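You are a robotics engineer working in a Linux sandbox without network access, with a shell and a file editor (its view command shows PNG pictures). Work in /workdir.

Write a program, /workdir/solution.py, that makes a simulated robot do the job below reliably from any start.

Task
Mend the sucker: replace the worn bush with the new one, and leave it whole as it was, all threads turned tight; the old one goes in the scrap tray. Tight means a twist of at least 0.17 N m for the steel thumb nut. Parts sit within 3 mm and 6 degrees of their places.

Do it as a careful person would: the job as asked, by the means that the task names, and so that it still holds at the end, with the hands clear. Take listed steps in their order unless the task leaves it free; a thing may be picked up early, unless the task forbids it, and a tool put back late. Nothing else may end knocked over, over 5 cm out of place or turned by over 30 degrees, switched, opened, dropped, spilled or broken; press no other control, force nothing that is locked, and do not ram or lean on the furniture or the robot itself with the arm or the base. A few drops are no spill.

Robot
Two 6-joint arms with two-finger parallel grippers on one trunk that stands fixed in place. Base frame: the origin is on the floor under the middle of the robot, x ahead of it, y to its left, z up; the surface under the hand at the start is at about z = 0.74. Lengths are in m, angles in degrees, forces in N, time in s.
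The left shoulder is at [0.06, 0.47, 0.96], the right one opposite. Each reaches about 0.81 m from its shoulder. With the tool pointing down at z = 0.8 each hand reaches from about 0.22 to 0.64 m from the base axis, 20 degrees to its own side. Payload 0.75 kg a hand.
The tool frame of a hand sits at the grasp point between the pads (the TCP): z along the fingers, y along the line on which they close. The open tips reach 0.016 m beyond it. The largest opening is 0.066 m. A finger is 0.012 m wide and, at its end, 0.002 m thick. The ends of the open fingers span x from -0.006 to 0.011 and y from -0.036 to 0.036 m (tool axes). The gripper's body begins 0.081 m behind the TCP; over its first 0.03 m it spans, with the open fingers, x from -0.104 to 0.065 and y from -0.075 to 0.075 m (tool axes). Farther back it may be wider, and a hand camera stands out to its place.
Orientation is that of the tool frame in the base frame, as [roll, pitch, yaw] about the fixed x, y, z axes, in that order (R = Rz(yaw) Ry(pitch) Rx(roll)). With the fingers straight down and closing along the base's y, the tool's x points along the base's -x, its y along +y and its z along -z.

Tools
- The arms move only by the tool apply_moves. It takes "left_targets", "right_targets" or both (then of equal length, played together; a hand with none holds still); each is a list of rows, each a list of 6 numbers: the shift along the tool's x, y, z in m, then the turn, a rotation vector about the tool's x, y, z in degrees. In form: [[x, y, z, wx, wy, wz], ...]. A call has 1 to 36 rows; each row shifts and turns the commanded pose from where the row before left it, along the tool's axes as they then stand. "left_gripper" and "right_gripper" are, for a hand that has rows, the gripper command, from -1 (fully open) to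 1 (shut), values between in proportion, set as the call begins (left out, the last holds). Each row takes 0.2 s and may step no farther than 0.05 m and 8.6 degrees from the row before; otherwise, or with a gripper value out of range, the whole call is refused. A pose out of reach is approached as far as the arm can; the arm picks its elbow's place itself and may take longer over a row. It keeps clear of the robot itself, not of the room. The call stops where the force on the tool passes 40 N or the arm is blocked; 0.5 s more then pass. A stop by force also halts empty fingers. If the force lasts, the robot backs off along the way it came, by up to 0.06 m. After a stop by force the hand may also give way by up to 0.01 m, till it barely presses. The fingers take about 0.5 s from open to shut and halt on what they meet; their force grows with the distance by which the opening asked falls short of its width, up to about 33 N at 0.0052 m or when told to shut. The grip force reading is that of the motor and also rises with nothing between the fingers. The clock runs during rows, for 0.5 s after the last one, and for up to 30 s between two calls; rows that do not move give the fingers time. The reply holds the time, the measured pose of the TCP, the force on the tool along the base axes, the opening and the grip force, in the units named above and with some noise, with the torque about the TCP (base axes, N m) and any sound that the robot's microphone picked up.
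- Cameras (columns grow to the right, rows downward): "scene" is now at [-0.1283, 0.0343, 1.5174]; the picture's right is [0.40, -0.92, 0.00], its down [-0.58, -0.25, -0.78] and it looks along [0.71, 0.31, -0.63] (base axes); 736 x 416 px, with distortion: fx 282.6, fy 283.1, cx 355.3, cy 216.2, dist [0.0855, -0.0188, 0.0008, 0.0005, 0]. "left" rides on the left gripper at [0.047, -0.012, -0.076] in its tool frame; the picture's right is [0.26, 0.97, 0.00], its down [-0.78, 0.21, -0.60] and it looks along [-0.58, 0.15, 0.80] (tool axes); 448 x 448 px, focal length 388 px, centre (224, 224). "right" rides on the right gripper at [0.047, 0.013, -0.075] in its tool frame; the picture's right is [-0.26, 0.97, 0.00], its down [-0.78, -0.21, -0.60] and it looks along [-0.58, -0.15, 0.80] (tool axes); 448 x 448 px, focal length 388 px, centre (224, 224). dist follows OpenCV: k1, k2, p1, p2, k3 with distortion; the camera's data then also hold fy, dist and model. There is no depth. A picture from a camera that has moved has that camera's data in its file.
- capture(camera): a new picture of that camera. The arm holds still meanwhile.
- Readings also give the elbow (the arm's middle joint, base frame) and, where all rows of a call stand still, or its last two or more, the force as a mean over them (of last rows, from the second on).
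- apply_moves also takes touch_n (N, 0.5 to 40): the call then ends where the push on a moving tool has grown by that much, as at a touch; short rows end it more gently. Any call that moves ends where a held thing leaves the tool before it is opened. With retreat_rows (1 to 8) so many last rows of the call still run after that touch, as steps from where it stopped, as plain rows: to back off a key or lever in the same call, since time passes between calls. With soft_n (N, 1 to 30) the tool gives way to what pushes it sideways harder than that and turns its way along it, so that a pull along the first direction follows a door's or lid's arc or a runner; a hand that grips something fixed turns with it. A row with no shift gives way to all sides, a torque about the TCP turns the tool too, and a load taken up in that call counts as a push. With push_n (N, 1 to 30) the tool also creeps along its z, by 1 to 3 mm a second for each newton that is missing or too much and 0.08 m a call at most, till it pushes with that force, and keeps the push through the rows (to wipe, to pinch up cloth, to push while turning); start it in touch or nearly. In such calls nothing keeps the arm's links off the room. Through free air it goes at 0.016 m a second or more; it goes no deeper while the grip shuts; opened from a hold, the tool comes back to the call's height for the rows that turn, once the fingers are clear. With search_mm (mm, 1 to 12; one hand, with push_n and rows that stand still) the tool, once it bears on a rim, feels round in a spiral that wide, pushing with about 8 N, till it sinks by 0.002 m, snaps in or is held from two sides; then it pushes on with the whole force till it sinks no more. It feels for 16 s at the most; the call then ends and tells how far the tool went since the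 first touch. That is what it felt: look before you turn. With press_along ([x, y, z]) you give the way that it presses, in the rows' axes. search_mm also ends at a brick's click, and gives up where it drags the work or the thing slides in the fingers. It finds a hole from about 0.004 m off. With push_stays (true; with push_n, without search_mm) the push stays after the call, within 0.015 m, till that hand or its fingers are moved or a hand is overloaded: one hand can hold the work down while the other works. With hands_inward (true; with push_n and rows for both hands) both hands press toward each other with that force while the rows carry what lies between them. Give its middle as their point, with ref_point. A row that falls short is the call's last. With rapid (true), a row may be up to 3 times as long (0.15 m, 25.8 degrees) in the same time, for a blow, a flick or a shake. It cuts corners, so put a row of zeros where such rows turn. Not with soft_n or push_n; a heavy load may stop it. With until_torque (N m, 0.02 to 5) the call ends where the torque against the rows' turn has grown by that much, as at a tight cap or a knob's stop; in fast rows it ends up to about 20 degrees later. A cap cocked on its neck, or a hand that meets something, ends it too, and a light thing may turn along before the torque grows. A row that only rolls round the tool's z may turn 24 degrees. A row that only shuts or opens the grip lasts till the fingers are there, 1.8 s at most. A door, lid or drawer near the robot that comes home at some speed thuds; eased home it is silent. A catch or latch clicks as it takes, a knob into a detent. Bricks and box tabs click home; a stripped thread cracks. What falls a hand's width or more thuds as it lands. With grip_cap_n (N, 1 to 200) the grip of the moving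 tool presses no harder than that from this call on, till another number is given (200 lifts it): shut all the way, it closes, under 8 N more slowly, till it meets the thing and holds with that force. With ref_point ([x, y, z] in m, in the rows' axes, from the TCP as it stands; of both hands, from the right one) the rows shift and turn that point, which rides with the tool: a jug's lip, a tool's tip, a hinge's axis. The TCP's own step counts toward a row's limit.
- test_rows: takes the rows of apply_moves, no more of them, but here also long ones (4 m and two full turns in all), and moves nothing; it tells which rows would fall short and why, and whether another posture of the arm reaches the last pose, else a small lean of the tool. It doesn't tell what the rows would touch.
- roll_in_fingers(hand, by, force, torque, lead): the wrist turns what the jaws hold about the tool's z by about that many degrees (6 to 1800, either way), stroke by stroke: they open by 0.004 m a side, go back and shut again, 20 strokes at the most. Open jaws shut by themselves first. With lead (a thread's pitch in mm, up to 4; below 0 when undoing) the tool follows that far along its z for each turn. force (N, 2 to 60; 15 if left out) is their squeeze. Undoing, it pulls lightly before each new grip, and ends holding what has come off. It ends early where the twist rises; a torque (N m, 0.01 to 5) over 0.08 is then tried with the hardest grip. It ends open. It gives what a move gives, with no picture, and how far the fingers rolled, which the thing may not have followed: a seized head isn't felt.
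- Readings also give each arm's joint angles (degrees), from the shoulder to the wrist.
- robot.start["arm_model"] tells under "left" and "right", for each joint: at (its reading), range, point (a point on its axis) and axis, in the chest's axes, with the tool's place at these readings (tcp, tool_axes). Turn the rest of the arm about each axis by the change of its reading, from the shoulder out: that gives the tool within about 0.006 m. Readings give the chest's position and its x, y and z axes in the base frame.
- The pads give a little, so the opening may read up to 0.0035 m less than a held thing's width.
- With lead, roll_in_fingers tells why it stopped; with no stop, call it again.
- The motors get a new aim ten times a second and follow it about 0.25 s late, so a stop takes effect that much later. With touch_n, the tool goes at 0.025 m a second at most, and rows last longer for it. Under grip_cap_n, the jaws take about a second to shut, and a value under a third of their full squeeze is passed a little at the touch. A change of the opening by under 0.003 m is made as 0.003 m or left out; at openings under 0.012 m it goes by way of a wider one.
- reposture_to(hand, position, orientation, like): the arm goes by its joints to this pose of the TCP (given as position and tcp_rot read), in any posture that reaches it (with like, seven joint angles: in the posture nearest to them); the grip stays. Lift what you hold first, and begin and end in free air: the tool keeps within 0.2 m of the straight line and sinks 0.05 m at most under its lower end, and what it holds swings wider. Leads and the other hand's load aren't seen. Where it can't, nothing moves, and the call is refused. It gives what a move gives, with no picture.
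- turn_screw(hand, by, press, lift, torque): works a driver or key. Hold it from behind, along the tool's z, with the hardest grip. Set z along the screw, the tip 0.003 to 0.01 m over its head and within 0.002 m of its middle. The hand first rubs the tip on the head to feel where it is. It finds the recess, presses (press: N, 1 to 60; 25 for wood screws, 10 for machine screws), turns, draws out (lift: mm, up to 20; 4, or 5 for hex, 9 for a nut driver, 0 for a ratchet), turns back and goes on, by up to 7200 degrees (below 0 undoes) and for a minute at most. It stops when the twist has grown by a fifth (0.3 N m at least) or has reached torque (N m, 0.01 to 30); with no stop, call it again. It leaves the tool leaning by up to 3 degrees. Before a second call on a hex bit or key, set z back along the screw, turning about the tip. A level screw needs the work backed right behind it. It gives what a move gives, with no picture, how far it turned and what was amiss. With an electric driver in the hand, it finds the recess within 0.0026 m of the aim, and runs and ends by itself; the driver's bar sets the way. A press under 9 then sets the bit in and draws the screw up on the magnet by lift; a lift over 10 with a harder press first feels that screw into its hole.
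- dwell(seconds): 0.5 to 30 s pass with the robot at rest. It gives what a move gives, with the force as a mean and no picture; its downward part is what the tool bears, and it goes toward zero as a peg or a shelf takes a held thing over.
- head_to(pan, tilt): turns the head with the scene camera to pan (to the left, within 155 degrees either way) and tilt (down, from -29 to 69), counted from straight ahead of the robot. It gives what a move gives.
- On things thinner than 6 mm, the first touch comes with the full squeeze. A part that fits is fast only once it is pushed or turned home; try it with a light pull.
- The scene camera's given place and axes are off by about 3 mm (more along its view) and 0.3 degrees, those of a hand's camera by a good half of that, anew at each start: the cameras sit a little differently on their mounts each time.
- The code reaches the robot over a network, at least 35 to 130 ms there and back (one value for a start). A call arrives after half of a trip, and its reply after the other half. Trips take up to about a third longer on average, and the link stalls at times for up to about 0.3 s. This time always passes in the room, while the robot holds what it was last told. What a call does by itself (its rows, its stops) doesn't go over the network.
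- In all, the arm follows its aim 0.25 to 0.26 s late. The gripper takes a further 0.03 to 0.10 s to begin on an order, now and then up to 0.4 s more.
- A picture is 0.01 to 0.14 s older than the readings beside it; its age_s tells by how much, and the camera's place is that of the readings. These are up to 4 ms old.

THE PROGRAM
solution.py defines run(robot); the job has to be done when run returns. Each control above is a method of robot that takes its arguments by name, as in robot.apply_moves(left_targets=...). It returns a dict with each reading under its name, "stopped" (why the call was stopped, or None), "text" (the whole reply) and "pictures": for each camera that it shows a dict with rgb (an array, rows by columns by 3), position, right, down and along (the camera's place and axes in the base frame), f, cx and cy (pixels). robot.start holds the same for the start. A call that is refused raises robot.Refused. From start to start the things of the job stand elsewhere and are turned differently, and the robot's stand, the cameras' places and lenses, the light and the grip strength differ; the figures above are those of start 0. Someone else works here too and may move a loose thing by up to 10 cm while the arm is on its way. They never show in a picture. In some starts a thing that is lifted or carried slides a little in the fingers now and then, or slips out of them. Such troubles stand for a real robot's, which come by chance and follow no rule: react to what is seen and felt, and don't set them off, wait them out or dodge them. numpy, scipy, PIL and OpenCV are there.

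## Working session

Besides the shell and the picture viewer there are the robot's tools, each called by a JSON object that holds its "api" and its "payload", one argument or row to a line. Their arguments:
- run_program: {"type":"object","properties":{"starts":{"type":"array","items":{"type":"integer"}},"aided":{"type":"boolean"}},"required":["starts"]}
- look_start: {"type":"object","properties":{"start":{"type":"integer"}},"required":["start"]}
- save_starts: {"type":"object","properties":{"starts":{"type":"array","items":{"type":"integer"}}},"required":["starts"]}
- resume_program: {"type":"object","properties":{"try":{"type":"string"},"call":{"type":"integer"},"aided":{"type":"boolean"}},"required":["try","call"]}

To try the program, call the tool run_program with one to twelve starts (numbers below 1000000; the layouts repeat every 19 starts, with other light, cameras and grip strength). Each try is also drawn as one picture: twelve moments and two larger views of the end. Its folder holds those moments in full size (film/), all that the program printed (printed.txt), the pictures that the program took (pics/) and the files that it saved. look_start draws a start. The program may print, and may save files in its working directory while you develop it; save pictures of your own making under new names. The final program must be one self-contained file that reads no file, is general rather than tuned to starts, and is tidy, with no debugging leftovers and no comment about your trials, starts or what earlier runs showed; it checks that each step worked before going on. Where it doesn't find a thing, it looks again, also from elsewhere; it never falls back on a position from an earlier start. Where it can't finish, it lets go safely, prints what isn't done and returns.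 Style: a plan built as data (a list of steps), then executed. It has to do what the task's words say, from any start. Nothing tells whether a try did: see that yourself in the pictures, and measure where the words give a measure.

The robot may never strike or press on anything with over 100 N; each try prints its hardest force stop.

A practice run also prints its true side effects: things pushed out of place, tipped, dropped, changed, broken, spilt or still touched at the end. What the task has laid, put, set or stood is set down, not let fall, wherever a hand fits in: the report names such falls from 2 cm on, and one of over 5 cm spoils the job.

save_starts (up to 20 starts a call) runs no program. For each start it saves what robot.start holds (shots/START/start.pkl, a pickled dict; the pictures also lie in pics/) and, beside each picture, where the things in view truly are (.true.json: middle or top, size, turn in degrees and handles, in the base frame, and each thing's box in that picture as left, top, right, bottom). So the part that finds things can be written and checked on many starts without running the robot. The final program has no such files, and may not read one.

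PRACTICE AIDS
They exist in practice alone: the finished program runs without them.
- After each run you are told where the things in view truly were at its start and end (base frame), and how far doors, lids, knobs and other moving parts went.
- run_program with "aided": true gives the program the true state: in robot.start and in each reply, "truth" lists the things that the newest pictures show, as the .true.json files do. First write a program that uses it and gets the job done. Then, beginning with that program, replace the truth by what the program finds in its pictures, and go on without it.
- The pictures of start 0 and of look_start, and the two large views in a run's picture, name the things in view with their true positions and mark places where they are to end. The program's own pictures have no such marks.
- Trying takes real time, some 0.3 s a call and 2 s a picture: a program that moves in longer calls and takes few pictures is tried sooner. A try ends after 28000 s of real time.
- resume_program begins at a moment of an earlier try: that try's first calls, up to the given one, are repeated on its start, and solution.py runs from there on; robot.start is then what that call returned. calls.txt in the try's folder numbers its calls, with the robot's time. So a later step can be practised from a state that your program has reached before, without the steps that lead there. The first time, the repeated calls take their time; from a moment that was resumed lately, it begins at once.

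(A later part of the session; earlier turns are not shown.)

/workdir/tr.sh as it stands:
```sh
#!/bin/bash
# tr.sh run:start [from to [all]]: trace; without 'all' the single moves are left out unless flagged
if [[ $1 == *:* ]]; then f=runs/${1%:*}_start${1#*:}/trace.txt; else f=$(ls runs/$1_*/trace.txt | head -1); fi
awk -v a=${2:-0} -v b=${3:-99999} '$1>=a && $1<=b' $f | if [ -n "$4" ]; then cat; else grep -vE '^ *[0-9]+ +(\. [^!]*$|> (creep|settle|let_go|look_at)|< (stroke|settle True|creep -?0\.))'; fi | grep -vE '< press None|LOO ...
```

{"api": "run_program", "payload": {
  "starts": [38,39,40,41,42,43,44,45,46,47,48,49],
  "aided": true
}}

```text
start 38: the program ran to its end; ended at 1610 s after 1182 calls; force stops 0; side effects: none; picture: runs/050_start38/film.png
truly, at the start (base frame, m): sucker piston middle [0.509, 0.255, 0.802], turned -45.0 degrees; new bush middle [0.333, 0.271, 0.755], turned 20.0 degrees; blue cover plate middle [0.509, 0.255, 0.804], turned -45.0 degrees; white spacer ring middle [0.509, 0.255, 0.832], turned -45.0 degrees; steel thumb nut middle [0.477, 0.286, 0.814], turned -45.0 degrees; steel thumb nut middle [0.541, 0.223, 0.814], turned -45.0 degrees; red sucker cup middle [0.509, 0.255, 0.847], turned -45.0 degrees; worn bush middle [0.509, 0.255, 0.793], turned -45.0 degrees; scrap tray top [0.516, -0.134, 0.744], turned -56.0 degrees; scrap tray middle [0.516, -0.134, 0.752], turned -56.0 degrees
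truly, at the end (base frame, m): sucker piston middle [0.509, 0.254, 0.802], turned -51.0 degrees; new bush middle [0.509, 0.254, 0.793], turned 27.0 degrees; blue cover plate middle [0.509, 0.254, 0.804], turned -45.0 degrees; white spacer ring middle [0.51, 0.254, 0.832], turned -49.0 degrees; steel thumb nut middle [0.477, 0.286, 0.814], turned -80.0 degrees; steel thumb nut middle [0.541, 0.223, 0.814], turned -79.0 degrees; red sucker cup middle [0.509, 0.254, 0.847], turned 34.0 degrees; worn bush middle [0.519, -0.133, 0.759], turned -99.0 degrees; scrap tray top [0.516, -0.134, 0.744], turned -56.0 degrees; scrap tray middle [0.516, -0.134, 0.752], turned -56.0 degrees
[1006] snap on cup: the cup does not go onto its pin
[1049] snap on cup: the cup is not on its pin
The sucker is mended, and the worn bush is in the scrap tray.

calls 1182 pictures 164 real 1743 clock 1610.2

start 39: the program ran to its end; ended at 1356 s after 1023 calls; force stops 0; side effects: none; picture: runs/050_start39/film.png
truly, at the start (base frame, m): sucker piston middle [0.54, 0.17, 0.802], turned -90.0 degrees; new bush middle [0.515, 0.053, 0.755], turned 96.0 degrees; blue cover plate middle [0.54, 0.17, 0.804], turned -90.0 degrees; white spacer ring middle [0.54, 0.17, 0.832], turned -90.0 degrees; steel thumb nut middle [0.54, 0.215, 0.814], turned -90.0 degrees; steel thumb nut middle [0.54, 0.125, 0.814], turned -90.0 degrees; red sucker cup middle [0.54, 0.17, 0.847], turned -90.0 degrees; worn bush middle [0.54, 0.17, 0.793], turned -90.0 degrees; scrap tray top [0.27, -0.11, 0.744], turned -101.0 degrees; scrap tray middle [0.27, -0.11, 0.752], turned -101.0 degrees
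truly, at the end (base frame, m): sucker piston middle [0.541, 0.169, 0.803], turned -92.0 degrees; new bush middle [0.541, 0.169, 0.793], turned 125.0 degrees; blue cover plate middle [0.541, 0.169, 0.804], turned -90.0 degrees; white spacer ring middle [0.542, 0.169, 0.832], turned -87.0 degrees; steel thumb nut middle [0.54, 0.215, 0.814], turned -134.0 degrees; steel thumb nut middle [0.54, 0.125, 0.814], turned -107.0 degrees; red sucker cup middle [0.543, 0.168, 0.848], turned -89.0 degrees; worn bush middle [0.281, -0.109, 0.759], turned -117.0 degrees; scrap tray top [0.27, -0.11, 0.744], turned -101.0 degrees; scrap tray middle [0.27, -0.11, 0.752], turned -101.0 degrees
The sucker is mended, and the worn bush is in the scrap tray.

calls 1023 pictures 119 real 1396 clock 1355.8

start 40: the program ran to its end; ended at 1594 s after 1177 calls; force stops 0; side effects: none; picture: runs/050_start40/film.png
truly, at the start (base frame, m): new bush middle [0.337, 0.218, 0.755], turned -172.0 degrees; blue cover plate middle [0.509, 0.255, 0.804], turned -45.0 degrees; steel thumb nut middle [0.477, 0.286, 0.814], turned -45.0 degrees; steel thumb nut middle [0.541, 0.223, 0.814], turned -45.0 degrees; red sucker cup middle [0.509, 0.255, 0.847], turned -45.0 degrees; scrap tray top [0.516, -0.134, 0.744], turned -56.0 degrees; scrap tray middle [0.516, -0.134, 0.752], turned -56.0 degrees; leaflet middle [0.746, 0.384, 0.873], turned -57.0 degrees
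truly, at the end (base frame, m): sucker piston middle [0.51, 0.255, 0.802], turned -39.0 degrees; new bush middle [0.51, 0.255, 0.793], turned -158.0 degrees; blue cover plate middle [0.509, 0.255, 0.804], turned -45.0 degrees; white spacer ring middle [0.51, 0.255, 0.832], turned -46.0 degrees; steel thumb nut middle [0.477, 0.286, 0.814], turned -81.0 degrees; steel thumb nut middle [0.541, 0.223, 0.814], turned -76.0 degrees; red sucker cup middle [0.51, 0.255, 0.847], turned -150.0 degrees; worn bush middle [0.513, -0.138, 0.759], turned -99.0 degrees; scrap tray top [0.516, -0.134, 0.744], turned -56.0 degrees; scrap tray middle [0.516, -0.134, 0.752], turned -56.0 degrees; leaflet middle [0.746, 0.384, 0.873], turned -57.0 degrees
[905] snap on cup: the cup is not on its pin
[1038] snap on cup: the cup does not go onto its pin
[1132] snap on cup: the cup does not go onto its pin
The sucker is mended, and the worn bush is in the scrap tray.

calls 1177 pictures 171 real 1697 clock 1593.6

start 41: the program ran to its end; ended at 1600 s after 1199 calls; force stops 2, the hardest at 40 N; side effects: none; picture: runs/050_start41/film.png
truly, at the start (base frame, m): new bush middle [0.574, 0.238, 0.755], turned -24.0 degrees; blue cover plate middle [0.54, 0.12, 0.804], turned -90.0 degrees; white spacer ring middle [0.54, 0.12, 0.832], turned -90.0 degrees; steel thumb nut middle [0.54, 0.165, 0.814], turned -90.0 degrees; steel thumb nut middle [0.54, 0.075, 0.814], turned -90.0 degrees; red sucker cup middle [0.54, 0.12, 0.847], turned -90.0 degrees; worn bush middle [0.54, 0.12, 0.793], turned -90.0 degrees; scrap tray top [0.27, -0.16, 0.744], turned -101.0 degrees; scrap tray middle [0.27, -0.16, 0.752], turned -101.0 degrees
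truly, at the end (base frame, m): sucker piston middle [0.54, 0.119, 0.802], turned -89.0 degrees; new bush middle [0.54, 0.119, 0.793], turned -1.0 degrees; blue cover plate middle [0.539, 0.12, 0.804], turned -90.0 degrees; white spacer ring middle [0.54, 0.119, 0.832], turned -89.0 degrees; steel thumb nut middle [0.54, 0.165, 0.814], turned -131.0 degrees; steel thumb nut middle [0.54, 0.075, 0.814], turned -122.0 degrees; red sucker cup middle [0.54, 0.119, 0.847], turned -91.0 degrees; worn bush middle [0.276, -0.165, 0.759], turned -107.0 degrees; scrap tray top [0.27, -0.16, 0.744], turned -101.0 degrees; scrap tray middle [0.27, -0.16, 0.752], turned -101.0 degrees
[1085] snap on cup: the cup does not go onto its pin
The sucker is mended, and the worn bush is in the scrap tray.

calls 1199 pictures 149 real 1755 clock 1599.9

start 42: the program ran to its end; ended at 1725 s after 1263 calls; force stops 0; side effects: none; picture: runs/050_start42/film.png
truly, at the start (base frame, m): sucker piston middle [0.54, 0.17, 0.802], turned -90.0 degrees; new bush middle [0.662, 0.236, 0.755], turned -79.0 degrees; blue cover plate middle [0.54, 0.17, 0.804], turned -90.0 degrees; white spacer ring middle [0.54, 0.17, 0.832], turned -90.0 degrees; steel thumb nut middle [0.54, 0.215, 0.814], turned -90.0 degrees; steel thumb nut middle [0.54, 0.125, 0.814], turned -90.0 degrees; red sucker cup middle [0.54, 0.17, 0.847], turned -90.0 degrees; worn bush middle [0.54, 0.17, 0.793], turned -90.0 degrees; scrap tray top [0.27, -0.11, 0.744], turned -101.0 degrees; scrap tray middle [0.27, -0.11, 0.752], turned -101.0 degrees
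truly, at the end (base frame, m): sucker piston middle [0.541, 0.169, 0.803], turned -79.0 degrees; new bush middle [0.54, 0.17, 0.793], turned 126.0 degrees; blue cover plate middle [0.539, 0.17, 0.804], turned -90.0 degrees; white spacer ring middle [0.542, 0.169, 0.832], turned -92.0 degrees; steel thumb nut middle [0.54, 0.215, 0.814], turned -128.0 degrees; steel thumb nut middle [0.54, 0.125, 0.814], turned -77.0 degrees; red sucker cup middle [0.542, 0.169, 0.848], turned -88.0 degrees; worn bush middle [0.273, -0.109, 0.759], turned -119.0 degrees; scrap tray top [0.27, -0.11, 0.744], turned -101.0 degrees; scrap tray middle [0.27, -0.11, 0.752], turned -101.0 degrees
[587] put on new bush: the left hand has been forced off its way
[609] put on new bush: the left hand has been forced off its way
[1175] snap on cup: the cup does not go onto its pin
The sucker is mended, and the worn bush is in the scrap tray.

calls 1263 pictures 149 real 1824 clock 1725.2

start 43: the program ran to its end; ended at 1523 s after 1039 calls; force stops 1, the hardest at 40 N; side effects: none; picture: runs/050_start43/film.png
truly, at the start (base frame, m): sucker piston middle [0.54, 0.17, 0.802], turned -90.0 degrees; new bush middle [0.608, 0.408, 0.755], turned 48.0 degrees; blue cover plate middle [0.54, 0.17, 0.804], turned -90.0 degrees; white spacer ring middle [0.54, 0.17, 0.832], turned -90.0 degrees; steel thumb nut middle [0.54, 0.215, 0.814], turned -90.0 degrees; steel thumb nut middle [0.54, 0.125, 0.814], turned -90.0 degrees; red sucker cup middle [0.54, 0.17, 0.847], turned -90.0 degrees; worn bush middle [0.54, 0.17, 0.793], turned -90.0 degrees; scrap tray top [0.27, -0.11, 0.744], turned -101.0 degrees; scrap tray middle [0.27, -0.11, 0.752], turned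 -101.0 degrees
truly, at the end (base frame, m): sucker piston middle [0.54, 0.17, 0.802], turned -88.0 degrees; new bush middle [0.541, 0.17, 0.793], turned 14.0 degrees; blue cover plate middle [0.54, 0.171, 0.804], turned -90.0 degrees; white spacer ring middle [0.54, 0.17, 0.832], turned -108.0 degrees; steel thumb nut middle [0.54, 0.215, 0.814], turned -128.0 degrees; steel thumb nut middle [0.54, 0.125, 0.814], turned -54.0 degrees; red sucker cup middle [0.54, 0.17, 0.847], turned -91.0 degrees; worn bush middle [0.272, -0.111, 0.759], turned -112.0 degrees; scrap tray top [0.27, -0.11, 0.744], turned -101.0 degrees; scrap tray middle [0.27, -0.11, 0.752], turned -101.0 degrees
The sucker is mended, and the worn bush is in the scrap tray.

calls 1039 pictures 128 real 1637 clock 1523.3

start 44: the program ran to its end; ended at 1601 s after 1168 calls; force stops 0; side effects: none; picture: runs/050_start44/film.png
truly, at the start (base frame, m): sucker piston middle [0.54, 0.17, 0.802], turned -90.0 degrees; new bush middle [0.599, 0.261, 0.755], turned -88.0 degrees; blue cover plate middle [0.54, 0.17, 0.804], turned -90.0 degrees; white spacer ring middle [0.54, 0.17, 0.832], turned -90.0 degrees; steel thumb nut middle [0.54, 0.215, 0.814], turned -90.0 degrees; steel thumb nut middle [0.54, 0.125, 0.814], turned -90.0 degrees; red sucker cup middle [0.54, 0.17, 0.847], turned -90.0 degrees; worn bush middle [0.54, 0.17, 0.793], turned -90.0 degrees; scrap tray top [0.27, -0.11, 0.744], turned -101.0 degrees; scrap tray middle [0.27, -0.11, 0.752], turned -101.0 degrees
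truly, at the end (base frame, m): sucker piston middle [0.54, 0.17, 0.802], turned -95.0 degrees; new bush middle [0.54, 0.17, 0.793], turned -103.0 degrees; blue cover plate middle [0.54, 0.171, 0.804], turned -90.0 degrees; white spacer ring middle [0.54, 0.17, 0.832], turned -89.0 degrees; steel thumb nut middle [0.54, 0.215, 0.814], turned -136.0 degrees; steel thumb nut middle [0.54, 0.125, 0.814], turned -109.0 degrees; red sucker cup middle [0.54, 0.17, 0.847], turned -86.0 degrees; worn bush middle [0.265, -0.103, 0.759], turned -119.0 degrees; scrap tray top [0.27, -0.11, 0.744], turned -101.0 degrees; scrap tray middle [0.27, -0.11, 0.752], turned -101.0 degrees
[1011] snap on cup: the cup does not go onto its pin
[1108] snap on cup: the cup does not go onto its pin
The sucker is mended, and the worn bush is in the scrap tray.

calls 1168 pictures 146 real 1813 clock 1600.7

start 45: the program ran to its end; ended at 1454 s after 1031 calls; force stops 0; side effects: none; picture: runs/050_start45/film.png
truly, at the start (base frame, m): sucker piston middle [0.54, 0.17, 0.802], turned -90.0 degrees; new bush middle [0.596, 0.139, 0.755], turned 74.0 degrees; blue cover plate middle [0.54, 0.17, 0.804], turned -90.0 degrees; white spacer ring middle [0.54, 0.17, 0.832], turned -90.0 degrees; steel thumb nut middle [0.54, 0.215, 0.814], turned -90.0 degrees; steel thumb nut middle [0.54, 0.125, 0.814], turned -90.0 degrees; red sucker cup middle [0.54, 0.17, 0.847], turned -90.0 degrees; worn bush middle [0.54, 0.17, 0.793], turned -90.0 degrees; scrap tray top [0.27, -0.11, 0.744], turned -101.0 degrees; scrap tray middle [0.27, -0.11, 0.752], turned -101.0 degrees
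truly, at the end (base frame, m): sucker piston middle [0.54, 0.17, 0.802], turned -89.0 degrees; new bush middle [0.54, 0.17, 0.793], turned 40.0 degrees; blue cover plate middle [0.541, 0.17, 0.804], turned -90.0 degrees; white spacer ring middle [0.541, 0.17, 0.832], turned -90.0 degrees; steel thumb nut middle [0.54, 0.215, 0.814], turned -130.0 degrees; steel thumb nut middle [0.54, 0.125, 0.814], turned -105.0 degrees; red sucker cup middle [0.54, 0.17, 0.847], turned -90.0 degrees; worn bush middle [0.272, -0.112, 0.759], turned -118.0 degrees; scrap tray top [0.27, -0.11, 0.744], turned -101.0 degrees; scrap tray middle [0.27, -0.11, 0.752], turned -101.0 degrees
[491] put on new bush: the left hand has been forced off its way
The sucker is mended, and the worn bush is in the scrap tray.

calls 1031 pictures 122 real 1492 clock 1454.4

start 46: the program ran to its end; ended at 2013 s after 1542 calls; force stops 6, the hardest at 40 N; side effects: none; picture: runs/050_start46/film.png
truly, at the start (base frame, m): sucker piston middle [0.54, 0.12, 0.802], turned -90.0 degrees; new bush middle [0.472, 0.1, 0.755], turned 139.0 degrees; blue cover plate middle [0.54, 0.12, 0.804], turned -90.0 degrees; white spacer ring middle [0.54, 0.12, 0.832], turned -90.0 degrees; steel thumb nut middle [0.54, 0.165, 0.814], turned -90.0 degrees; steel thumb nut middle [0.54, 0.075, 0.814], turned -90.0 degrees; red sucker cup middle [0.54, 0.12, 0.847], turned -90.0 degrees; worn bush middle [0.54, 0.12, 0.793], turned -90.0 degrees; scrap tray top [0.27, -0.16, 0.744], turned -101.0 degrees; scrap tray middle [0.27, -0.16, 0.752], turned -101.0 degrees
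truly, at the end (base frame, m): sucker piston middle [0.54, 0.12, 0.803], turned -93.0 degrees; new bush middle [0.54, 0.12, 0.793], turned 126.0 degrees; blue cover plate middle [0.539, 0.12, 0.804], turned -90.0 degrees; white spacer ring middle [0.54, 0.121, 0.832], turned -91.0 degrees; steel thumb nut middle [0.54, 0.165, 0.814], turned -124.0 degrees; steel thumb nut middle [0.54, 0.075, 0.814], turned -76.0 degrees; red sucker cup middle [0.426, 0.2, 0.748], turned -94.0 degrees; worn bush middle [0.264, -0.153, 0.759], turned -108.0 degrees; scrap tray top [0.27, -0.16, 0.744], turned -101.0 degrees; scrap tray middle [0.27, -0.16, 0.752], turned -101.0 degrees
[1180] snap on cup: the cup does not go onto its pin
[1263] snap on cup: the cup does not go onto its pin
[1343] snap on cup: the cup does not go onto its pin
[1431] snap on cup: the cup does not go onto its pin
[1528] snap on cup: the cup does not go onto its pin
Not done: snap on cup, stand clear

calls 1542 pictures 213 real 2216 clock 2012.6

start 47: the program ran to its end; ended at 1451 s after 1136 calls; force stops 1, the hardest at 40 N; side effects: none; picture: runs/050_start47/film.png
truly, at the start (base frame, m): sucker piston middle [0.58, 0.255, 0.802], turned -45.0 degrees; new bush middle [0.372, 0.324, 0.755], turned 66.0 degrees; blue cover plate middle [0.58, 0.255, 0.804], turned -45.0 degrees; white spacer ring middle [0.58, 0.255, 0.832], turned -45.0 degrees; steel thumb nut middle [0.548, 0.286, 0.814], turned -45.0 degrees; steel thumb nut middle [0.612, 0.223, 0.814], turned -45.0 degrees; red sucker cup middle [0.58, 0.255, 0.847], turned -45.0 degrees; worn bush middle [0.58, 0.255, 0.793], turned -45.0 degrees; scrap tray top [0.587, -0.134, 0.744], turned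 -56.0 degrees; scrap tray middle [0.587, -0.134, 0.752], turned -56.0 degrees
truly, at the end (base frame, m): sucker piston middle [0.58, 0.255, 0.802], turned -36.0 degrees; new bush middle [0.58, 0.255, 0.793], turned 73.0 degrees; blue cover plate middle [0.579, 0.255, 0.804], turned -45.0 degrees; white spacer ring middle [0.58, 0.255, 0.832], turned -50.0 degrees; steel thumb nut middle [0.548, 0.286, 0.814], turned -79.0 degrees; steel thumb nut middle [0.612, 0.223, 0.814], turned -34.0 degrees; red sucker cup middle [0.58, 0.255, 0.847], turned -46.0 degrees; worn bush middle [0.581, -0.136, 0.759], turned -104.0 degrees; scrap tray top [0.587, -0.134, 0.744], turned -56.0 degrees; scrap tray middle [0.587, -0.134, 0.752], turned -56.0 degrees
The sucker is mended, and the worn bush is in the scrap tray.

calls 1136 pictures 121 real 1591 clock 1451.3

start 48: the program ran to its end; ended at 1503 s after 1072 calls; force stops 0; side effects: none; picture: runs/050_start48/film.png
truly, at the start (base frame, m): new bush middle [0.644, 0.201, 0.755], turned 26.0 degrees; blue cover plate middle [0.54, 0.17, 0.804], turned -90.0 degrees; steel thumb nut middle [0.54, 0.215, 0.814], turned -90.0 degrees; steel thumb nut middle [0.54, 0.125, 0.814], turned -90.0 degrees; red sucker cup middle [0.54, 0.17, 0.847], turned -90.0 degrees; worn bush middle [0.54, 0.17, 0.793], turned -90.0 degrees; scrap tray top [0.27, -0.11, 0.744], turned -101.0 degrees; scrap tray middle [0.27, -0.11, 0.752], turned -101.0 degrees
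truly, at the end (base frame, m): sucker piston middle [0.54, 0.17, 0.802], turned -88.0 degrees; new bush middle [0.54, 0.17, 0.793], turned 16.0 degrees; blue cover plate middle [0.539, 0.17, 0.804], turned -90.0 degrees; white spacer ring middle [0.541, 0.17, 0.832], turned -91.0 degrees; steel thumb nut middle [0.54, 0.215, 0.814], turned -131.0 degrees; steel thumb nut middle [0.54, 0.125, 0.814], turned -120.0 degrees; red sucker cup middle [0.54, 0.17, 0.847], turned -90.0 degrees; worn bush middle [0.267, -0.111, 0.759], turned -118.0 degrees; scrap tray top [0.27, -0.11, 0.744], turned -101.0 degrees; scrap tray middle [0.27, -0.11, 0.752], turned -101.0 degrees
[1029] snap on cup: the cup does not go onto its pin
The sucker is mended, and the worn bush is in the scrap tray.

calls 1072 pictures 132 real 1575 clock 1502.7

start 49: the program ran to its end; ended at 1716 s after 1296 calls; force stops 0; side effects: none; picture: runs/050_start49/film.png
truly, at the start (base frame, m): new bush middle [0.601, 0.119, 0.755], turned 163.0 degrees; blue cover plate middle [0.54, 0.17, 0.804], turned -90.0 degrees; steel thumb nut middle [0.54, 0.215, 0.814], turned -90.0 degrees; steel thumb nut middle [0.54, 0.125, 0.814], turned -90.0 degrees; red sucker cup middle [0.54, 0.17, 0.847], turned -90.0 degrees; scrap tray top [0.27, -0.11, 0.744], turned -101.0 degrees; scrap tray middle [0.27, -0.11, 0.752], turned -101.0 degrees
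truly, at the end (base frame, m): sucker piston middle [0.541, 0.169, 0.803], turned -93.0 degrees; new bush middle [0.541, 0.169, 0.793], turned 162.0 degrees; blue cover plate middle [0.541, 0.169, 0.804], turned -90.0 degrees; white spacer ring middle [0.542, 0.169, 0.832], turned -115.0 degrees; steel thumb nut middle [0.54, 0.215, 0.814], turned -128.0 degrees; steel thumb nut middle [0.54, 0.125, 0.814], turned -56.0 degrees; red sucker cup middle [0.542, 0.169, 0.848], turned 133.0 degrees; worn bush middle [0.269, -0.105, 0.759], turned -120.0 degrees; scrap tray top [0.27, -0.11, 0.744], turned -101.0 degrees; scrap tray middle [0.27, -0.11, 0.752], turned -101.0 degrees
[916] snap on cup: the cup is not on its pin
[1047] snap on cup: the cup does not go onto its pin
[1125] snap on cup: the cup does not go onto its pin
[1201] snap on cup: the cup does not go onto its pin
The sucker is mended, and the worn bush is in the scrap tray.

calls 1296 pictures 194 real 2014 clock 1716.5
```

```bash
cd /workdir; grep "== 18" runs/050_start46/trace.txt; ./tr.sh 050:46 1095 1182 | cut -c1-170
```

```text
1092 == 18 @call 1092 clock 1469.3
1096 < sight 0.67/491 corr [0.1 -0.2 -0] [0 0.1 -0]
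1096 < locate cup True 0.75/144 foot [-76.5 -115.8 -0.2] mid [-76.4 -115.5] tilt 2.1 | true [-76 -116] foot 0 tilt 0
1102 < creep 3.87
1103 < see_held cup 0.31/87 MISSED moved [0 0 0] [0 0 0] foot [-74.8 -113.3 16] tilt 0.6 | true [-75 -113] foot 15 tilt 2
1103 < sight 0.76/291 corr [-0.1 0.3 0] [0 0.1 0.1]
1103 < stance (-35.94,12)
1104 > thread_on cup 4
1105 < see_held cup 0.31/83 MISSED moved [0 0 0] [0 0 0] foot [0.1 -2 122.6] tilt 0.2 | true [0 -2] foot 122 tilt 2
1105 < sight 0.53/466 corr [0.3 -0.1 -0.3] [-0.1 -0.2 -0.1]
1105 < locate piston True 0.56/57 foot [-0.1 0.2 16.3] mid [-0.3 -0.5] tilt 0.9 | true [0 -1] foot 16 tilt 1
1108 < see_held cup 0.75/104 moved [0.6 0.3 0.5] [1.3 2.6 0] foot [-1.4 -2.3 113.6] tilt 3.5 | true [-1 -2] foot 113 tilt 2
1108 < sight 0.51/484 corr [0.1 0.2 -0.1] [-0.1 0 0]
1108 < locate piston True 0.45/54 foot [0 -0.1 23.6] mid [3.3 0.3] tilt 4.1 | true [0 -1] foot 16 tilt 1
1117 < creep 5.02
1118 < see_held cup 0.76/104 moved [-0.1 0 0.1] [0.1 0.2 0] foot [9.8 -2.6 109] tilt 0.3 | true [10 -3] foot 109 tilt 2
1118 < sight 0.48/415 corr [-0.2 -0.3 -0.1] [-0.1 0 0]
1118 < locate piston True 0.41/88 foot [0.1 -0.2 15.8] mid [-0.2 -2.7] tilt 3.1 | true [1 1] foot 16 tilt 1
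1121 < see_held cup 0.79/103 moved [0 0 0] [0.2 0.3 -0] foot [8.1 -4.5 120] tilt 1.6 | true [8 -5] foot 120 tilt 1
1121 < sight 0.51/424 corr [0 0.3 0.1] [0 -0.1 0]
1121 < stance (-35.94,12)
1123 < see_held cup 0.79/104 moved [0 0 -0] [0.1 0 0] foot [0.9 -7 108.8] tilt 1.4 | true [1 -7] foot 109 tilt 1
1123 < sight 0.49/490 corr [0 -0.1 0] [0 0.1 -0]
1123 < locate piston True 0.39/64 foot [-0.3 0.2 16.2] mid [0.7 -4.2] tilt 5.5 | true [1 0] foot 16 tilt 1
1126 < creep 5.81
1127 < see_held cup 0.80/104 moved [0.1 0 -0] [-0.2 -1 0] foot [-1.5 -9.2 108.7] tilt 0.4 | true [-1 -10] foot 108 tilt 3
1127 < sight 0.49/505 corr [0.3 0 0.2] [0.1 0.1 -0]
1127 < locate piston True 0.42/49 foot [-0.3 0 24] mid [-2.8 0.3] tilt 3.1 | true [0 -1] foot 16 tilt 2
1130 < see_held cup 0.79/103 moved [0 0 -0] [-0.1 -0.1 0] foot [-2.9 -11.4 129.8] tilt 0.8 | true [-3 -12] foot 130 tilt 1
1130 < sight 0.56/541 corr [-0.1 0.2 -0.3] [-0.1 0 0]
1130 < stance (-35.94,12)
1132 < see_held cup 0.78/104 moved [0 0 0] [-0.1 0 0] foot [-5.9 -3.1 124.8] tilt 0.8 | true [-6 -3] foot 125 tilt 1
1132 < sight 0.52/468 corr [0.1 0.1 0.1] [0 0 -0]
1132 < locate piston True 0.57/52 foot [0.1 0.1 15.7] mid [-0.6 -0.5] tilt 1.2 | true [0 -1] foot 16 tilt 2
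1136 < creep -1.09
1137 < see_held cup 0.79/103 moved [0 0 -0] [0.1 0 -0] foot [-2.4 -2.2 111.4] tilt 0.5 | true [-2 -3] foot 111 tilt 2
1137 < sight 0.50/493 corr [0 0 -0.1] [-0.1 0 0]
1137 < locate piston True 0.41/59 foot [0.3 -0.2 23.8] mid [1.6 -1.8] tilt 2.6 | true [0 -1] foot 16 tilt 2
1146 < creep 4.77
1147 < see_held cup 0.80/104 moved [0 0 0] [0.1 0.1 -0] foot [2.7 -4.5 108.9] tilt 0.4 | true [3 -5] foot 108 tilt 2
1147 < sight 0.47/475 corr [-0.1 -0.1 0.1] [0 0 -0]
1147 < locate piston True 0.45/50 foot [-0.2 0 15.9] mid [-2 2.8] tilt 4.2 | true [0 -1] foot 16 tilt 1
1150 < see_held cup 0.80/103 moved [0 0 -0] [0 0 -0] foot [1.3 -6.6 120.9] tilt 1.6 | true [2 -7] foot 121 tilt 1
1150 < sight 0.54/515 corr [0.2 0.2 0] [0 -0.1 0]
1150 < stance (-35.94,12)
1152 < see_held cup 0.79/104 moved [0 0 -0] [-0.1 0 0] foot [-5.7 3.7 118.9] tilt 0.6 | true [-5 3] foot 119 tilt 2
1152 < sight 0.53/435 corr [-0.2 -0.3 -0.2] [-0.1 -0.1 -0]
1152 < locate piston True 0.64/63 foot [0 0.2 15.4] mid [-0.3 -0.3] tilt 0.7 | true [0 -1] foot 16 tilt 1
1154 < creep -3.78
1155 < see_held cup 0.80/103 moved [0 0 0.1] [0 0 -0] foot [-4.5 0.1 108.7] tilt 0.7 | true [-4 0] foot 109 tilt 1
1155 < sight 0.54/484 corr [0 0.3 0] [0 0 0]
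1155 < locate piston True 0.63/25 foot [0.1 0.1 16] mid [-0.5 -0.2] tilt 0.7 | true [0 0] foot 16 tilt 1
1162 < creep 5.45
1163 < see_held cup 0.78/103 moved [0 0 0] [0 0 -0] foot [-3.5 -0.5 108.6] tilt 0.2 | true [-3 -1] foot 108 tilt 2
1163 < sight 0.53/475 corr [0.2 0 0.1] [0 0 -0]
1163 < locate piston True 0.60/27 foot [0.1 0.1 19.8] mid [-0.4 -0.6] tilt 1.0 | true [1 0] foot 16 tilt 1
1163 > press 6 search_mm=5
1164 ! apply_moves HEARD None None [0.0054, -0.0024, -0.0006] [-0.21, 0.33, 9.79] clock 1575.5
1166 < see_held cup 0.78/103 moved [-0.2 0.2 0.7] [1.5 2.2 -0] foot [-1.3 4.6 108.9] tilt 2.1 | true [-1 4] foot 109 tilt 1
1166 < sight 0.52/422 corr [0 -0.2 -0.2] [0 -0.1 -0.1]
1166 < locate piston True 0.59/38 foot [0 0 23.9] mid [0.1 0.2] tilt 0.2 | true [1 1] foot 16 tilt 1
1169 < see_held cup 0.76/104 moved [-0.1 0 0.1] [0.1 0 -0] foot [-2 2.9 129.7] tilt 3.3 | true [-1 3] foot 129 tilt 2
1169 < sight 0.54/410 corr [0 0.2 -0.1] [0 -0.2 -0.1]
1169 < stance (-35.94,12)
1171 < see_held cup 0.76/104 moved [0 0 0] [0.2 0.1 0] foot [-2.9 -3 109.4] tilt 2.7 | true [-2 -3] foot 110 tilt 1
1171 < sight 0.50/490 corr [-0.2 -0.5 0.2] [-0.1 0.1 0]
1171 < locate piston True 0.59/31 foot [0.1 0 20] mid [0 0.1] tilt 0.1 | true [1 0] foot 16 tilt 0
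1175 < creep 4.78
1176 < see_held cup 0.78/103 moved [0 0 0.1] [-0.1 -0.7 0] foot [-4.3 -5.6 108.9] tilt 1.1 | true [-4 -6] foot 109 tilt 1
1176 < sight 0.48/502 corr [0 0.3 0] [0 0.1 -0]
1176 < locate piston True 0.64/27 foot [0.2 0 19.8] mid [-0.5 -0.1] tilt 0.9 | true [0 0] foot 16 tilt 1
1179 < see_held cup 0.77/102 moved [0 0 0] [0 -0.1 -0] foot [-5.1 -7.5 126.4] tilt 2.2 | true [-5 -7] foot 126 tilt 0
1179 < sight 0.53/538 corr [0.2 0.1 -0.1] [0 0 0]
1179 < stance (-35.94,12)
1180 < thread_on RAISED Trouble the cup does not go onto its pin
1180 STEP RAISED the cup does not go onto its pin
1180 > recover
1182 ##### snap_on cup
1182 > carry_to_pin cup
1182 < stance (-35.94,12)
```

```bash
cd /workdir && diff src_ctx8/p5_hands.py src/p5_hands.py | grep -v "^---" | head -150; diff src_ctx8/p1b_parts.py src/p1b_parts.py
```

```text
34c34,35
<         Headings at which the hand has been blocked are shunned.
>         Headings at which the hand has been blocked are shunned. A fallen part is laid down
>         askew to the arm, where the wrist can lean both ways to turn it up.
56a58,59
>                 cost += 5 * max(0, 15 - arm.chain.wrist_bend(error @ tool))
>                 cost += 0.3 * max(0, 55 - abs(heading - radial)) * bool(self.held and part.tilt)
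87c90,91
<             arm.travel(shift(z=above) @ self.grasp(part, heading, hold), opening=part.opening)
>             back = apply(yawed(heading), np.array([0 if part.mounted else -0.7 * max(0, lean - 15), 0, above]))
>             arm.travel(shift(*back) @ self.grasp(part, heading, hold), opening=part.opening)
139a144,145
>         """Take a part off its pin or off the bench."""
>         arm = self.arm
142,145c148,156
<         if not part.mounted:
<             self.arm.move_by(z=25, stride=8)
<         elif not self.draw_off(part):
<             raise Trouble(f"the {part.name} does not come off")
>         if part.mounted:
>             if not self.draw_off(part):
>                 raise Trouble(f"the {part.name} does not come off")
>         elif arm.creep(shift(z=20) @ arm.tool, force=8, stride=8, near=6) > 10:
>             self.let_go()
>             part.lost = part.doubtful = True
>             raise Trouble(f"the {part.name} does not lift")
>         else:
>             self.sight()
147c158
<     def draw_off(self, part, pulls=3):
>     def draw_off(self, part, pulls=5):
149,157c160,172
<         arm, start = self.arm, self.arm.tool
<         top = TABLE + part.pin
<         if part.pin == PISTON_TOP:
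<             top = max(top + 9, apply(self.piston.place, UP * self.piston.height)[2])
<         end = shift(z=top + 4 - part.place[2, 3]) @ start
<         part.mounted = all(arm.creep(end, force=part.force, stride=4, wiggle=part.wiggle, near=2) > 4 for _ in range(pulls))
<         if part.mounted:
<             arm.creep(start, force=1, near=1.5)
<         return not part.mounted
>         arm, start, foot = self.arm, self.arm.tool, part.place[2, 3]
>         top = TABLE + STUD_TOP
>         if part.form is not NUT:
>             top = max(TABLE + PISTON_TOP + 9, apply(self.piston.place, UP * self.piston.height)[2])
>         for _ in range(pulls):
>             end = shift(z=top + 4 - (start @ self.hold)[2, 3]) @ start
>             if arm.creep(end, force=part.force, stride=4, wiggle=part.wiggle, near=2) < 4:
>                 self.sight()
>                 if part.place[2, 3] > top - 1.5:
>                     part.mounted = False
>                     return True
>         arm.creep(shift(z=foot - (start @ self.hold)[2, 3]) @ start, force=1, near=1.5)
>         return False
164c179,180
<             self.sight()
>             else:
>                 self.sight()
190a207,209
>             if not self.see_held(self.sight()):
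>                 self.let_go()
>                 part.lost = True
299c318
<         top = PISTON_TOP + self.rise_of(self.piston) if part.pin == PISTON_TOP or not part.round else part.pin
>         top = STUD_TOP if part.form is NUT else PISTON_TOP + self.rise_of(self.piston)
313c332
<             level = -2.5 < miss[2] < 3 + min(1.5, self.rise_of(nut))
>             level = -3 < miss[2] < 2 + min(2.5, self.rise_of(nut))
31a32
> SQUASHED_CUP = 12.0
47c48
<         self.place = self.last_known = None
---
>         self.place, self.last_known, self.decoys = None, None, []
68c69,71
<         elif crowded or form is CUP:
---
>         elif form is CUP:
>             self.waist = SQUASHED_CUP
>         elif crowded:
103,104c106,107
<              Part("first nut", NUT, plain, 23.6, 7.5, shift(-STUD_X, 0, 68.1), STUD_TOP, 35, 6, 0),
<              Part("second nut", NUT, plain, 23.6, 7.5, shift(STUD_X, 0, 68.1), STUD_TOP, 35, 6, 0),
---
>              Part("first nut", NUT, plain, 23.6, 7.5, shift(-STUD_X, 0, 68.1), STUD_TOP, 35, 2.5, 0),
>              Part("second nut", NUT, plain, 23.6, 7.5, shift(STUD_X, 0, 68.1), STUD_TOP, 35, 2.5, 0),
```

```bash
cd /workdir && ./tr.sh 050:46 1104 1176 all | grep -v "< sight\|stance" | cut -c1-135
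```

```text
1104 foot [-0.1 -2.4 123] hd -36 lag [0.2 -1.6 0.5 -0.1 -0.3 0] eff -12.4 w 19.8 g 31 F [2 -2 5] Tz -0.02 tw -0.03 
1104 > thread_on cup 4
1105 < see_held cup 0.31/83 MISSED moved [0 0 0] [0 0 0] foot [0.1 -2 122.6] tilt 0.2 | true [0 -2] foot 122 tilt 2
1105 < locate piston True 0.56/57 foot [-0.1 0.2 16.3] mid [-0.3 -0.5] tilt 0.9 | true [0 -1] foot 16 tilt 1
1105 > creep @[-0.4 -1.1 137.2] [5.1 0 23.37] force=2 near=1.50
1106 foot [-0.5 -2.2 117] hd -36 lag [0.2 -1.4 0.6 -0.1 -0.3 0.1] eff -11.1 w 29.4 g 33 F [-7 4 2] Tz -0.01 tw -0.03 
1107 foot [-0.8 -2.8 113.2] hd -36 lag [0.3 -1.2 0.2 -0.1 0.3 0.1] eff -9.1 w 30.0 g 33 F [-10 8 0] Tz 0.01 tw -0.03 
1107 < creep -0.05
1108 < see_held cup 0.75/104 moved [0.6 0.3 0.5] [1.3 2.6 0] foot [-1.4 -2.3 113.6] tilt 3.5 | true [-1 -2] foot 113 tilt 2
1108 < locate piston True 0.45/54 foot [0 -0.1 23.6] mid [3.3 0.3] tilt 4.1 | true [0 -1] foot 16 tilt 1
1108 > settle @[6 -0.2 139.8] [4.96 0.53 22.91] level=1.20
1109 foot [-1.3 -5.2 109.1] hd -36 lag [0.1 -0.5 -0.4 -0.1 0 -0.1] eff -4.3 w 30.0 g 34 F [16 -12 5] Tz -0.01 tw -0.04 
1110 foot [-1.4 -5.4 109] hd -36 lag [-0.1 -0.5 -0.8 -0.1 0.2 -0.1] eff -4.0 w 30.0 g 34 F [15 -12 6] Tz -0.02 tw -0.03 
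1111 foot [-0.9 -4.9 108.8] hd -35 lag [-0.3 -0.7 -0.6 -0.2 0.1 0.1] eff -5.8 w 30.0 g 33 F [11 -7 8] Tz -0.03 tw 0.00 
1112 foot [1.2 -3 108.5] hd -35 lag [-0.5 -0.9 -0.5 -0.2 0.3 0.1] eff -6.8 w 30.0 g 33 F [12 -8 8] Tz -0.01 tw 0.02 
1113 foot [7.8 -5.2 109] hd -36 lag [0 -1 -0.5 -0.2 0.5 0.2] eff -7.9 w 30.0 g 33 F [2 -2 4] Tz -0.04 tw -0.03 
1113 > creep @[6 -0.2 127.4] [4.96 0.53 22.91] force=1.50 stride=2
1114 foot [9.5 -3.8 108.9] hd -36 lag [0.3 -1.2 -0.4 -0.2 0.6 0.3] eff -9.4 w 30.0 g 33 F [-4 3 6] Tz 0.0 tw -0.03 
1115 foot [9.7 -2.6 109] hd -36 lag [0.4 -1.6 -0.4 0.1 0.2 0.1] eff -12.5 w 30.0 g 34 F [-6 5 10] Tz 0.02 tw -0.03 
1116 foot [9.6 -2.5 109] hd -36 lag [0.4 -1.5 -0.3 0.1 0.3 0.2] eff -11.5 w 30.0 g 32 F [-9 7 8] Tz 0.03 tw 0.01 
1117 foot [9.6 -2.3 109] hd -36 lag [0.5 -1.6 -0.2 0.4 0.2 0.2] eff -12.0 w 30.0 g 34 F [-15 9 6] Tz 0.04 tw 0.01 
1117 < creep 5.02
1118 < see_held cup 0.76/104 moved [-0.1 0 0.1] [0.1 0.2 0] foot [9.8 -2.6 109] tilt 0.3 | true [10 -3] foot 109 tilt 2
1118 < locate piston True 0.41/88 foot [0.1 -0.2 15.8] mid [-0.2 -2.7] tilt 3.1 | true [1 1] foot 16 tilt 1
1120 foot [8.5 -4.5 119.9] hd -36 lag [0 1.1 0.4 -0.1 -0.2 0.1] eff 8.4 w 30.0 g 33 F [3 -2 -8] Tz -0.01 tw 0.01 
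1121 < see_held cup 0.79/103 moved [0 0 0] [0.2 0.3 -0] foot [8.1 -4.5 120] tilt 1.6 | true [8 -5] foot 120 tilt 1
1122 foot [0.9 -7.1 108.7] hd -36 lag [0.2 0.6 -1.1 0 0.3 -0] eff 4.5 w 30.0 g 33 F [13 -11 -1] Tz 0.02 tw -0.01 
1123 < see_held cup 0.79/104 moved [0 0 -0] [0.1 0 0] foot [0.9 -7 108.8] tilt 1.4 | true [1 -7] foot 109 tilt 1
1123 < locate piston True 0.39/64 foot [-0.3 0.2 16.2] mid [0.7 -4.2] tilt 5.5 | true [1 0] foot 16 tilt 1
1123 > creep @[1 -9.3 126.1] [5.12 0.6 22.78] force=1.50 stride=2
1124 foot [-1.4 -9.4 108.6] hd -36 lag [0.1 -1.4 -0.9 -0.1 -0.8 -0.2] eff -11.0 w 30.0 g 33 F [16 -12 10] Tz -0.04 tw -0.05 
1125 foot [-1.6 -9.6 108.6] hd -36 lag [0 -1.7 -0.6 -0.1 -0.7 -0.3] eff -13.2 w 30.0 g 33 F [-1 3 8] Tz 0.0 tw -0.03 
1126 foot [-1.7 -9.7 108.6] hd -36 lag [0 -1.4 -0.5 -0.1 -0.4 -0.2] eff -11.2 w 30.0 g 33 F [-1 1 7] Tz 0.01 tw 0.00 
1126 < creep 5.81
1127 < see_held cup 0.80/104 moved [0.1 0 -0] [-0.2 -1 0] foot [-1.5 -9.2 108.7] tilt 0.4 | true [-1 -10] foot 108 tilt 3
1127 < locate piston True 0.42/49 foot [-0.3 0 24] mid [-2.8 0.3] tilt 3.1 | true [0 -1] foot 16 tilt 2
1129 foot [-2.8 -11.4 130.2] hd -36 lag [0 0.9 0.4 0 0 -0] eff 7.0 w 30.0 g 33 F [4 -2 -8] Tz 0.02 tw 0.01 
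1130 < see_held cup 0.79/103 moved [0 0 -0] [-0.1 -0.1 0] foot [-2.9 -11.4 129.8] tilt 0.8 | true [-3 -12] foot 130 tilt 1
1131 foot [-5.8 -3.1 124.7] hd -36 lag [0.2 -1 0.4 -0.1 -0.1 0.1] eff -7.9 w 30.0 g 33 F [-14 11 -1] Tz -0.02 tw -0.01 
1132 < see_held cup 0.78/104 moved [0 0 0] [-0.1 0 0] foot [-5.9 -3.1 124.8] tilt 0.8 | true [-6 -3] foot 125 tilt 1
1132 < locate piston True 0.57/52 foot [0.1 0.1 15.7] mid [-0.6 -0.5] tilt 1.2 | true [0 -1] foot 16 tilt 2
1132 > creep @[-1.7 -1.9 136] [4.77 0.54 22.91] force=2 near=1.50
1133 foot [-5.4 -2.4 121.1] hd -36 lag [0 -0.8 0.1 0 0.7 -0.3] eff -6.4 w 30.0 g 33 F [-14 11 -0] Tz 0.01 tw -0.03 
1134 foot [-3.8 0.2 121] hd -36 lag [-0.3 -0.8 -0.5 0.2 0.8 -0.6] eff -6.6 w 30.0 g 32 F [-5 4 3] Tz 0.03 tw 0.00 
1135 foot [-3.1 -1.6 116.5] hd -35 lag [-0.3 -1.2 0 0.3 -0.1 -0.2] eff -9.5 w 30.0 g 33 F [1 0 5] Tz 0.02 tw 0.04 
1136 foot [-2.4 -2.2 111.6] hd -36 lag [-0.2 -0.9 -0.2 0.1 0.4 -0.2] eff -7.1 w 30.0 g 32 F [-7 5 2] Tz 0.0 tw 0.01 
1136 < creep -1.09
1137 < see_held cup 0.79/103 moved [0 0 -0] [0.1 0 -0] foot [-2.4 -2.2 111.4] tilt 0.5 | true [-2 -3] foot 111 tilt 2
1137 < locate piston True 0.41/59 foot [0.3 -0.2 23.8] mid [1.6 -1.8] tilt 2.6 | true [0 -1] foot 16 tilt 2
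1137 > settle @[2.3 -4.1 140.1] [4.75 0.55 22.93] level=1.20
1138 foot [1.4 -4.6 109.7] hd -36 lag [-0.1 -0.8 -0.2 -0.1 0.7 -0] eff -6.0 w 30.0 g 33 F [-10 7 2] Tz -0.05 tw -0.04 
1139 foot [2.8 -2.6 110.2] hd -36 lag [-0.1 -0.8 -0.1 -0.1 0.3 0] eff -6.4 w 30.0 g 33 F [1 -1 3] Tz 0.0 tw 0.01 
1139 > creep @[2.3 -4.1 127.4] [4.75 0.55 22.93] force=1.50 stride=2
1140 foot [3.3 -1.6 110.6] hd -35 lag [-0.1 -0.9 -0.5 -0.3 0.4 0.1] eff -6.7 w 30.0 g 33 F [2 -1 4] Tz 0.0 tw 0.02 
1141 foot [3.7 -2.5 108.7] hd -35 lag [-0.1 -1.2 -0.2 -0.3 -0.6 0.2] eff -9.2 w 30.0 g 33 F [13 -10 8] Tz 0.0 tw -0.01 
1142 foot [3.6 -2.8 108.8] hd -35 lag [-0.1 -1.4 -0.3 -0.2 -0.5 0.1] eff -10.6 w 30.0 g 33 F [0 1 7] Tz -0.06 tw -0.03 
1143 foot [2.2 -4.7 108.9] hd -35 lag [-0.1 -1.4 -0.6 -0.2 0.2 0.1] eff -10.9 w 30.0 g 33 F [-10 8 4] Tz -0.04 tw -0.01 
1144 foot [2.7 -4.2 108.7] hd -35 lag [-0.1 -1.7 -0.8 -0.3 0 0.1] eff -13.2 w 30.0 g 34 F [9 -6 13] Tz -0.03 tw -0.02 
1145 foot [2.6 -4.4 108.8] hd -35 lag [-0.1 -1.5 -0.6 -0.3 0.2 0.1] eff -12.1 w 30.0 g 33 F [-6 5 7] Tz -0.03 tw -0.01 
1146 foot [2.6 -4.4 108.8] hd -35 lag [-0.1 -1.5 -0.5 -0.3 0.2 0.1] eff -11.5 w 30.0 g 34 F [2 -2 8] Tz 0.02 tw 0.02 
1146 < creep 4.77
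1147 < see_held cup 0.80/104 moved [0 0 0] [0.1 0.1 -0] foot [2.7 -4.5 108.9] tilt 0.4 | true [3 -5] foot 108 tilt 2
1147 < locate piston True 0.45/50 foot [-0.2 0 15.9] mid [-2 2.8] tilt 4.2 | true [0 -1] foot 16 tilt 1
1149 foot [1.5 -6.8 120.9] hd -36 lag [0 1 0.4 0.1 -0.1 0] eff 7.8 w 30.0 g 33 F [3 -3 -8] Tz 0.01 tw 0.01 
1150 < see_held cup 0.80/103 moved [0 0 -0] [0 0 -0] foot [1.3 -6.6 120.9] tilt 1.6 | true [2 -7] foot 121 tilt 1
1151 foot [-6 3.8 119.1] hd -36 lag [0 -1.1 0.1 -0.1 0.2 0] eff -8.6 w 30.0 g 33 F [-3 2 4] Tz -0.02 tw -0.03 
1152 < see_held cup 0.79/104 moved [0 0 -0] [-0.1 0 0] foot [-5.7 3.7 118.9] tilt 0.6 | true [-5 3] foot 119 tilt 2
1152 < locate piston True 0.64/63 foot [0 0.2 15.4] mid [-0.3 -0.3] tilt 0.7 | true [0 -1] foot 16 tilt 1
1152 > creep @[-1.2 -1.6 135.8] [4.77 0.56 22.93] force=2 near=1.50
1153 foot [-3.5 3.3 117.2] hd -36 lag [-0.3 -0.7 -1 -0.1 1 -0.3] eff -5.4 w 30.0 g 33 F [3 -2 5] Tz -0.03 tw -0.02 
1154 foot [-4.1 0.1 108.6] hd -35 lag [-0.4 -0.5 -0.5 0 -0.1 -0.2] eff -4.0 w 30.0 g 33 F [6 -3 4] Tz -0.01 tw 0.02 
1154 < creep -3.78
1155 < see_held cup 0.80/103 moved [0 0 0.1] [0 0 -0] foot [-4.5 0.1 108.7] tilt 0.7 | true [-4 0] foot 109 tilt 1
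1155 < locate piston True 0.63/25 foot [0.1 0.1 16] mid [-0.5 -0.2] tilt 0.7 | true [0 0] foot 16 tilt 1
1155 > creep @[-1.5 -1.2 126.3] [4.79 0.54 22.84] force=1.50 stride=2
1156 foot [-4.1 0.3 108.7] hd -35 lag [-0.7 -0.7 -0.9 0.1 0.4 -0.2] eff -5.5 w 30.0 g 33 F [12 -9 9] Tz 0.02 tw 0.05 
1157 foot [-4 0.6 108.6] hd -35 lag [-0.6 -1.2 -0.7 -0.1 -0.1 0] eff -9.2 w 30.0 g 33 F [12 -8 11] Tz 0.02 tw 0.07 
1158 foot [-3.9 0.5 108.5] hd -35 lag [-0.6 -1.5 -0.8 -0.3 -0.2 0.2] eff -12.0 w 30.0 g 33 F [-5 5 8] Tz 0.04 tw 0.10 
1159 foot [-4 -0.1 108.5] hd -35 lag [-0.6 -1.4 -0.8 -0.2 0.1 0.1] eff -11.3 w 30.0 g 33 F [-10 9 6] Tz 0.02 tw 0.08 
1160 foot [-4 -0.4 108.7] hd -35 lag [-0.7 -1.7 -0.7 -0.3 0.2 -0.1] eff -13.3 w 30.0 g 33 F [3 -1 10] Tz 0.0 tw 0.02 
1161 foot [-3.3 0.1 108.6] hd -35 lag [-0.7 -1.6 -0.2 -0.2 -0.3 -0.1] eff -12.7 w 30.0 g 33 F [12 -7 12] Tz -0.03 tw 0.01 
1162 foot [-3.5 -0.7 108.4] hd -35 lag [-0.7 -1.4 -0.3 -0.2 0.2 -0.1] eff -10.8 w 30.0 g 32 F [-8 8 6] Tz -0.03 tw 0.04 
1162 < creep 5.45
1163 < see_held cup 0.78/103 moved [0 0 0] [0 0 -0] foot [-3.5 -0.5 108.6] tilt 0.2 | true [-3 -1] foot 108 tilt 2
1163 < locate piston True 0.60/27 foot [0.1 0.1 19.8] mid [-0.4 -0.6] tilt 1.0 | true [1 0] foot 16 tilt 1
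1163 > press 6 search_mm=5
1164 ! apply_moves HEARD None None [0.0054, -0.0024, -0.0006] [-0.21, 0.33, 9.79] clock 1575.5
1165 foot [-0.8 4.8 108.3] hd -36 lag [0 -0.1 0.2 0 -0.2 0.2] eff -0.8 w 29.7 g 33 F [5 -3 0] Tz 0.01 tw 0.01 
1166 < see_held cup 0.78/103 moved [-0.2 0.2 0.7] [1.5 2.2 -0] foot [-1.3 4.6 108.9] tilt 2.1 | true [-1 4] foot 109 tilt 1
1166 < locate piston True 0.59/38 foot [0 0 23.9] mid [0.1 0.2] tilt 0.2 | true [1 1] foot 16 tilt 1
1168 foot [-1.8 2.9 129.7] hd -37 lag [0 1.1 0.1 0 0.1 -0.1] eff 8.5 w 29.7 g 33 F [3 -2 -7] Tz 0.0 tw 0.00 
1169 < see_held cup 0.76/104 moved [-0.1 0 0.1] [0.1 0 -0] foot [-2 2.9 129.7] tilt 3.3 | true [-1 3] foot 129 tilt 2
1170 foot [-3.4 -2.8 109.2] hd -35 lag [-0.1 1.1 -0.7 -0.2 0.7 -0] eff 8.2 w 29.7 g 33 F [19 -13 -3] Tz -0.02 tw -0.02 
1171 < see_held cup 0.76/104 moved [0 0 0] [0.2 0.1 0] foot [-2.9 -3 109.4] tilt 2.7 | true [-2 -3] foot 110 tilt 1
1171 < locate piston True 0.59/31 foot [0.1 0 20] mid [0 0.1] tilt 0.1 | true [1 0] foot 16 tilt 0
1171 > creep @[-0.7 -0.5 126.4] [5.37 1.05 21.76] force=1.50 stride=2
1172 foot [-4.9 -6.6 109.1] hd -35 lag [-0.1 -1.2 -1.3 0 -0.1 0.2] eff -9.6 w 29.7 g 33 F [15 -11 9] Tz 0.0 tw 0.04 
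1173 foot [-5.1 -6.7 109] hd -35 lag [-0.1 -1.7 -1.3 0 0.6 0.1] eff -13.3 w 29.7 g 33 F [13 -9 13] Tz -0.06 tw 0.00 
1174 foot [-4 -5.7 108.8] hd -35 lag [0 -1.6 -0.7 -0.1 -0.1 0.3] eff -12.7 w 29.7 g 33 F [7 -5 11] Tz -0.01 tw 0.02 
1175 foot [-4 -5.7 108.8] hd -35 lag [0 -1.4 -0.8 -0.1 0.4 0.2] eff -11.2 w 29.7 g 33 F [1 -1 9] Tz -0.01 tw 0.02 
1175 < creep 4.78
1176 < see_held cup 0.78/103 moved [0 0 0.1] [-0.1 -0.7 0] foot [-4.3 -5.6 108.9] tilt 1.1 | true [-4 -6] foot 109 tilt 1
1176 < locate piston True 0.64/27 foot [0.2 0 19.8] mid [-0.5 -0.1] tilt 0.9 | true [0 0] foot 16 tilt 1
```

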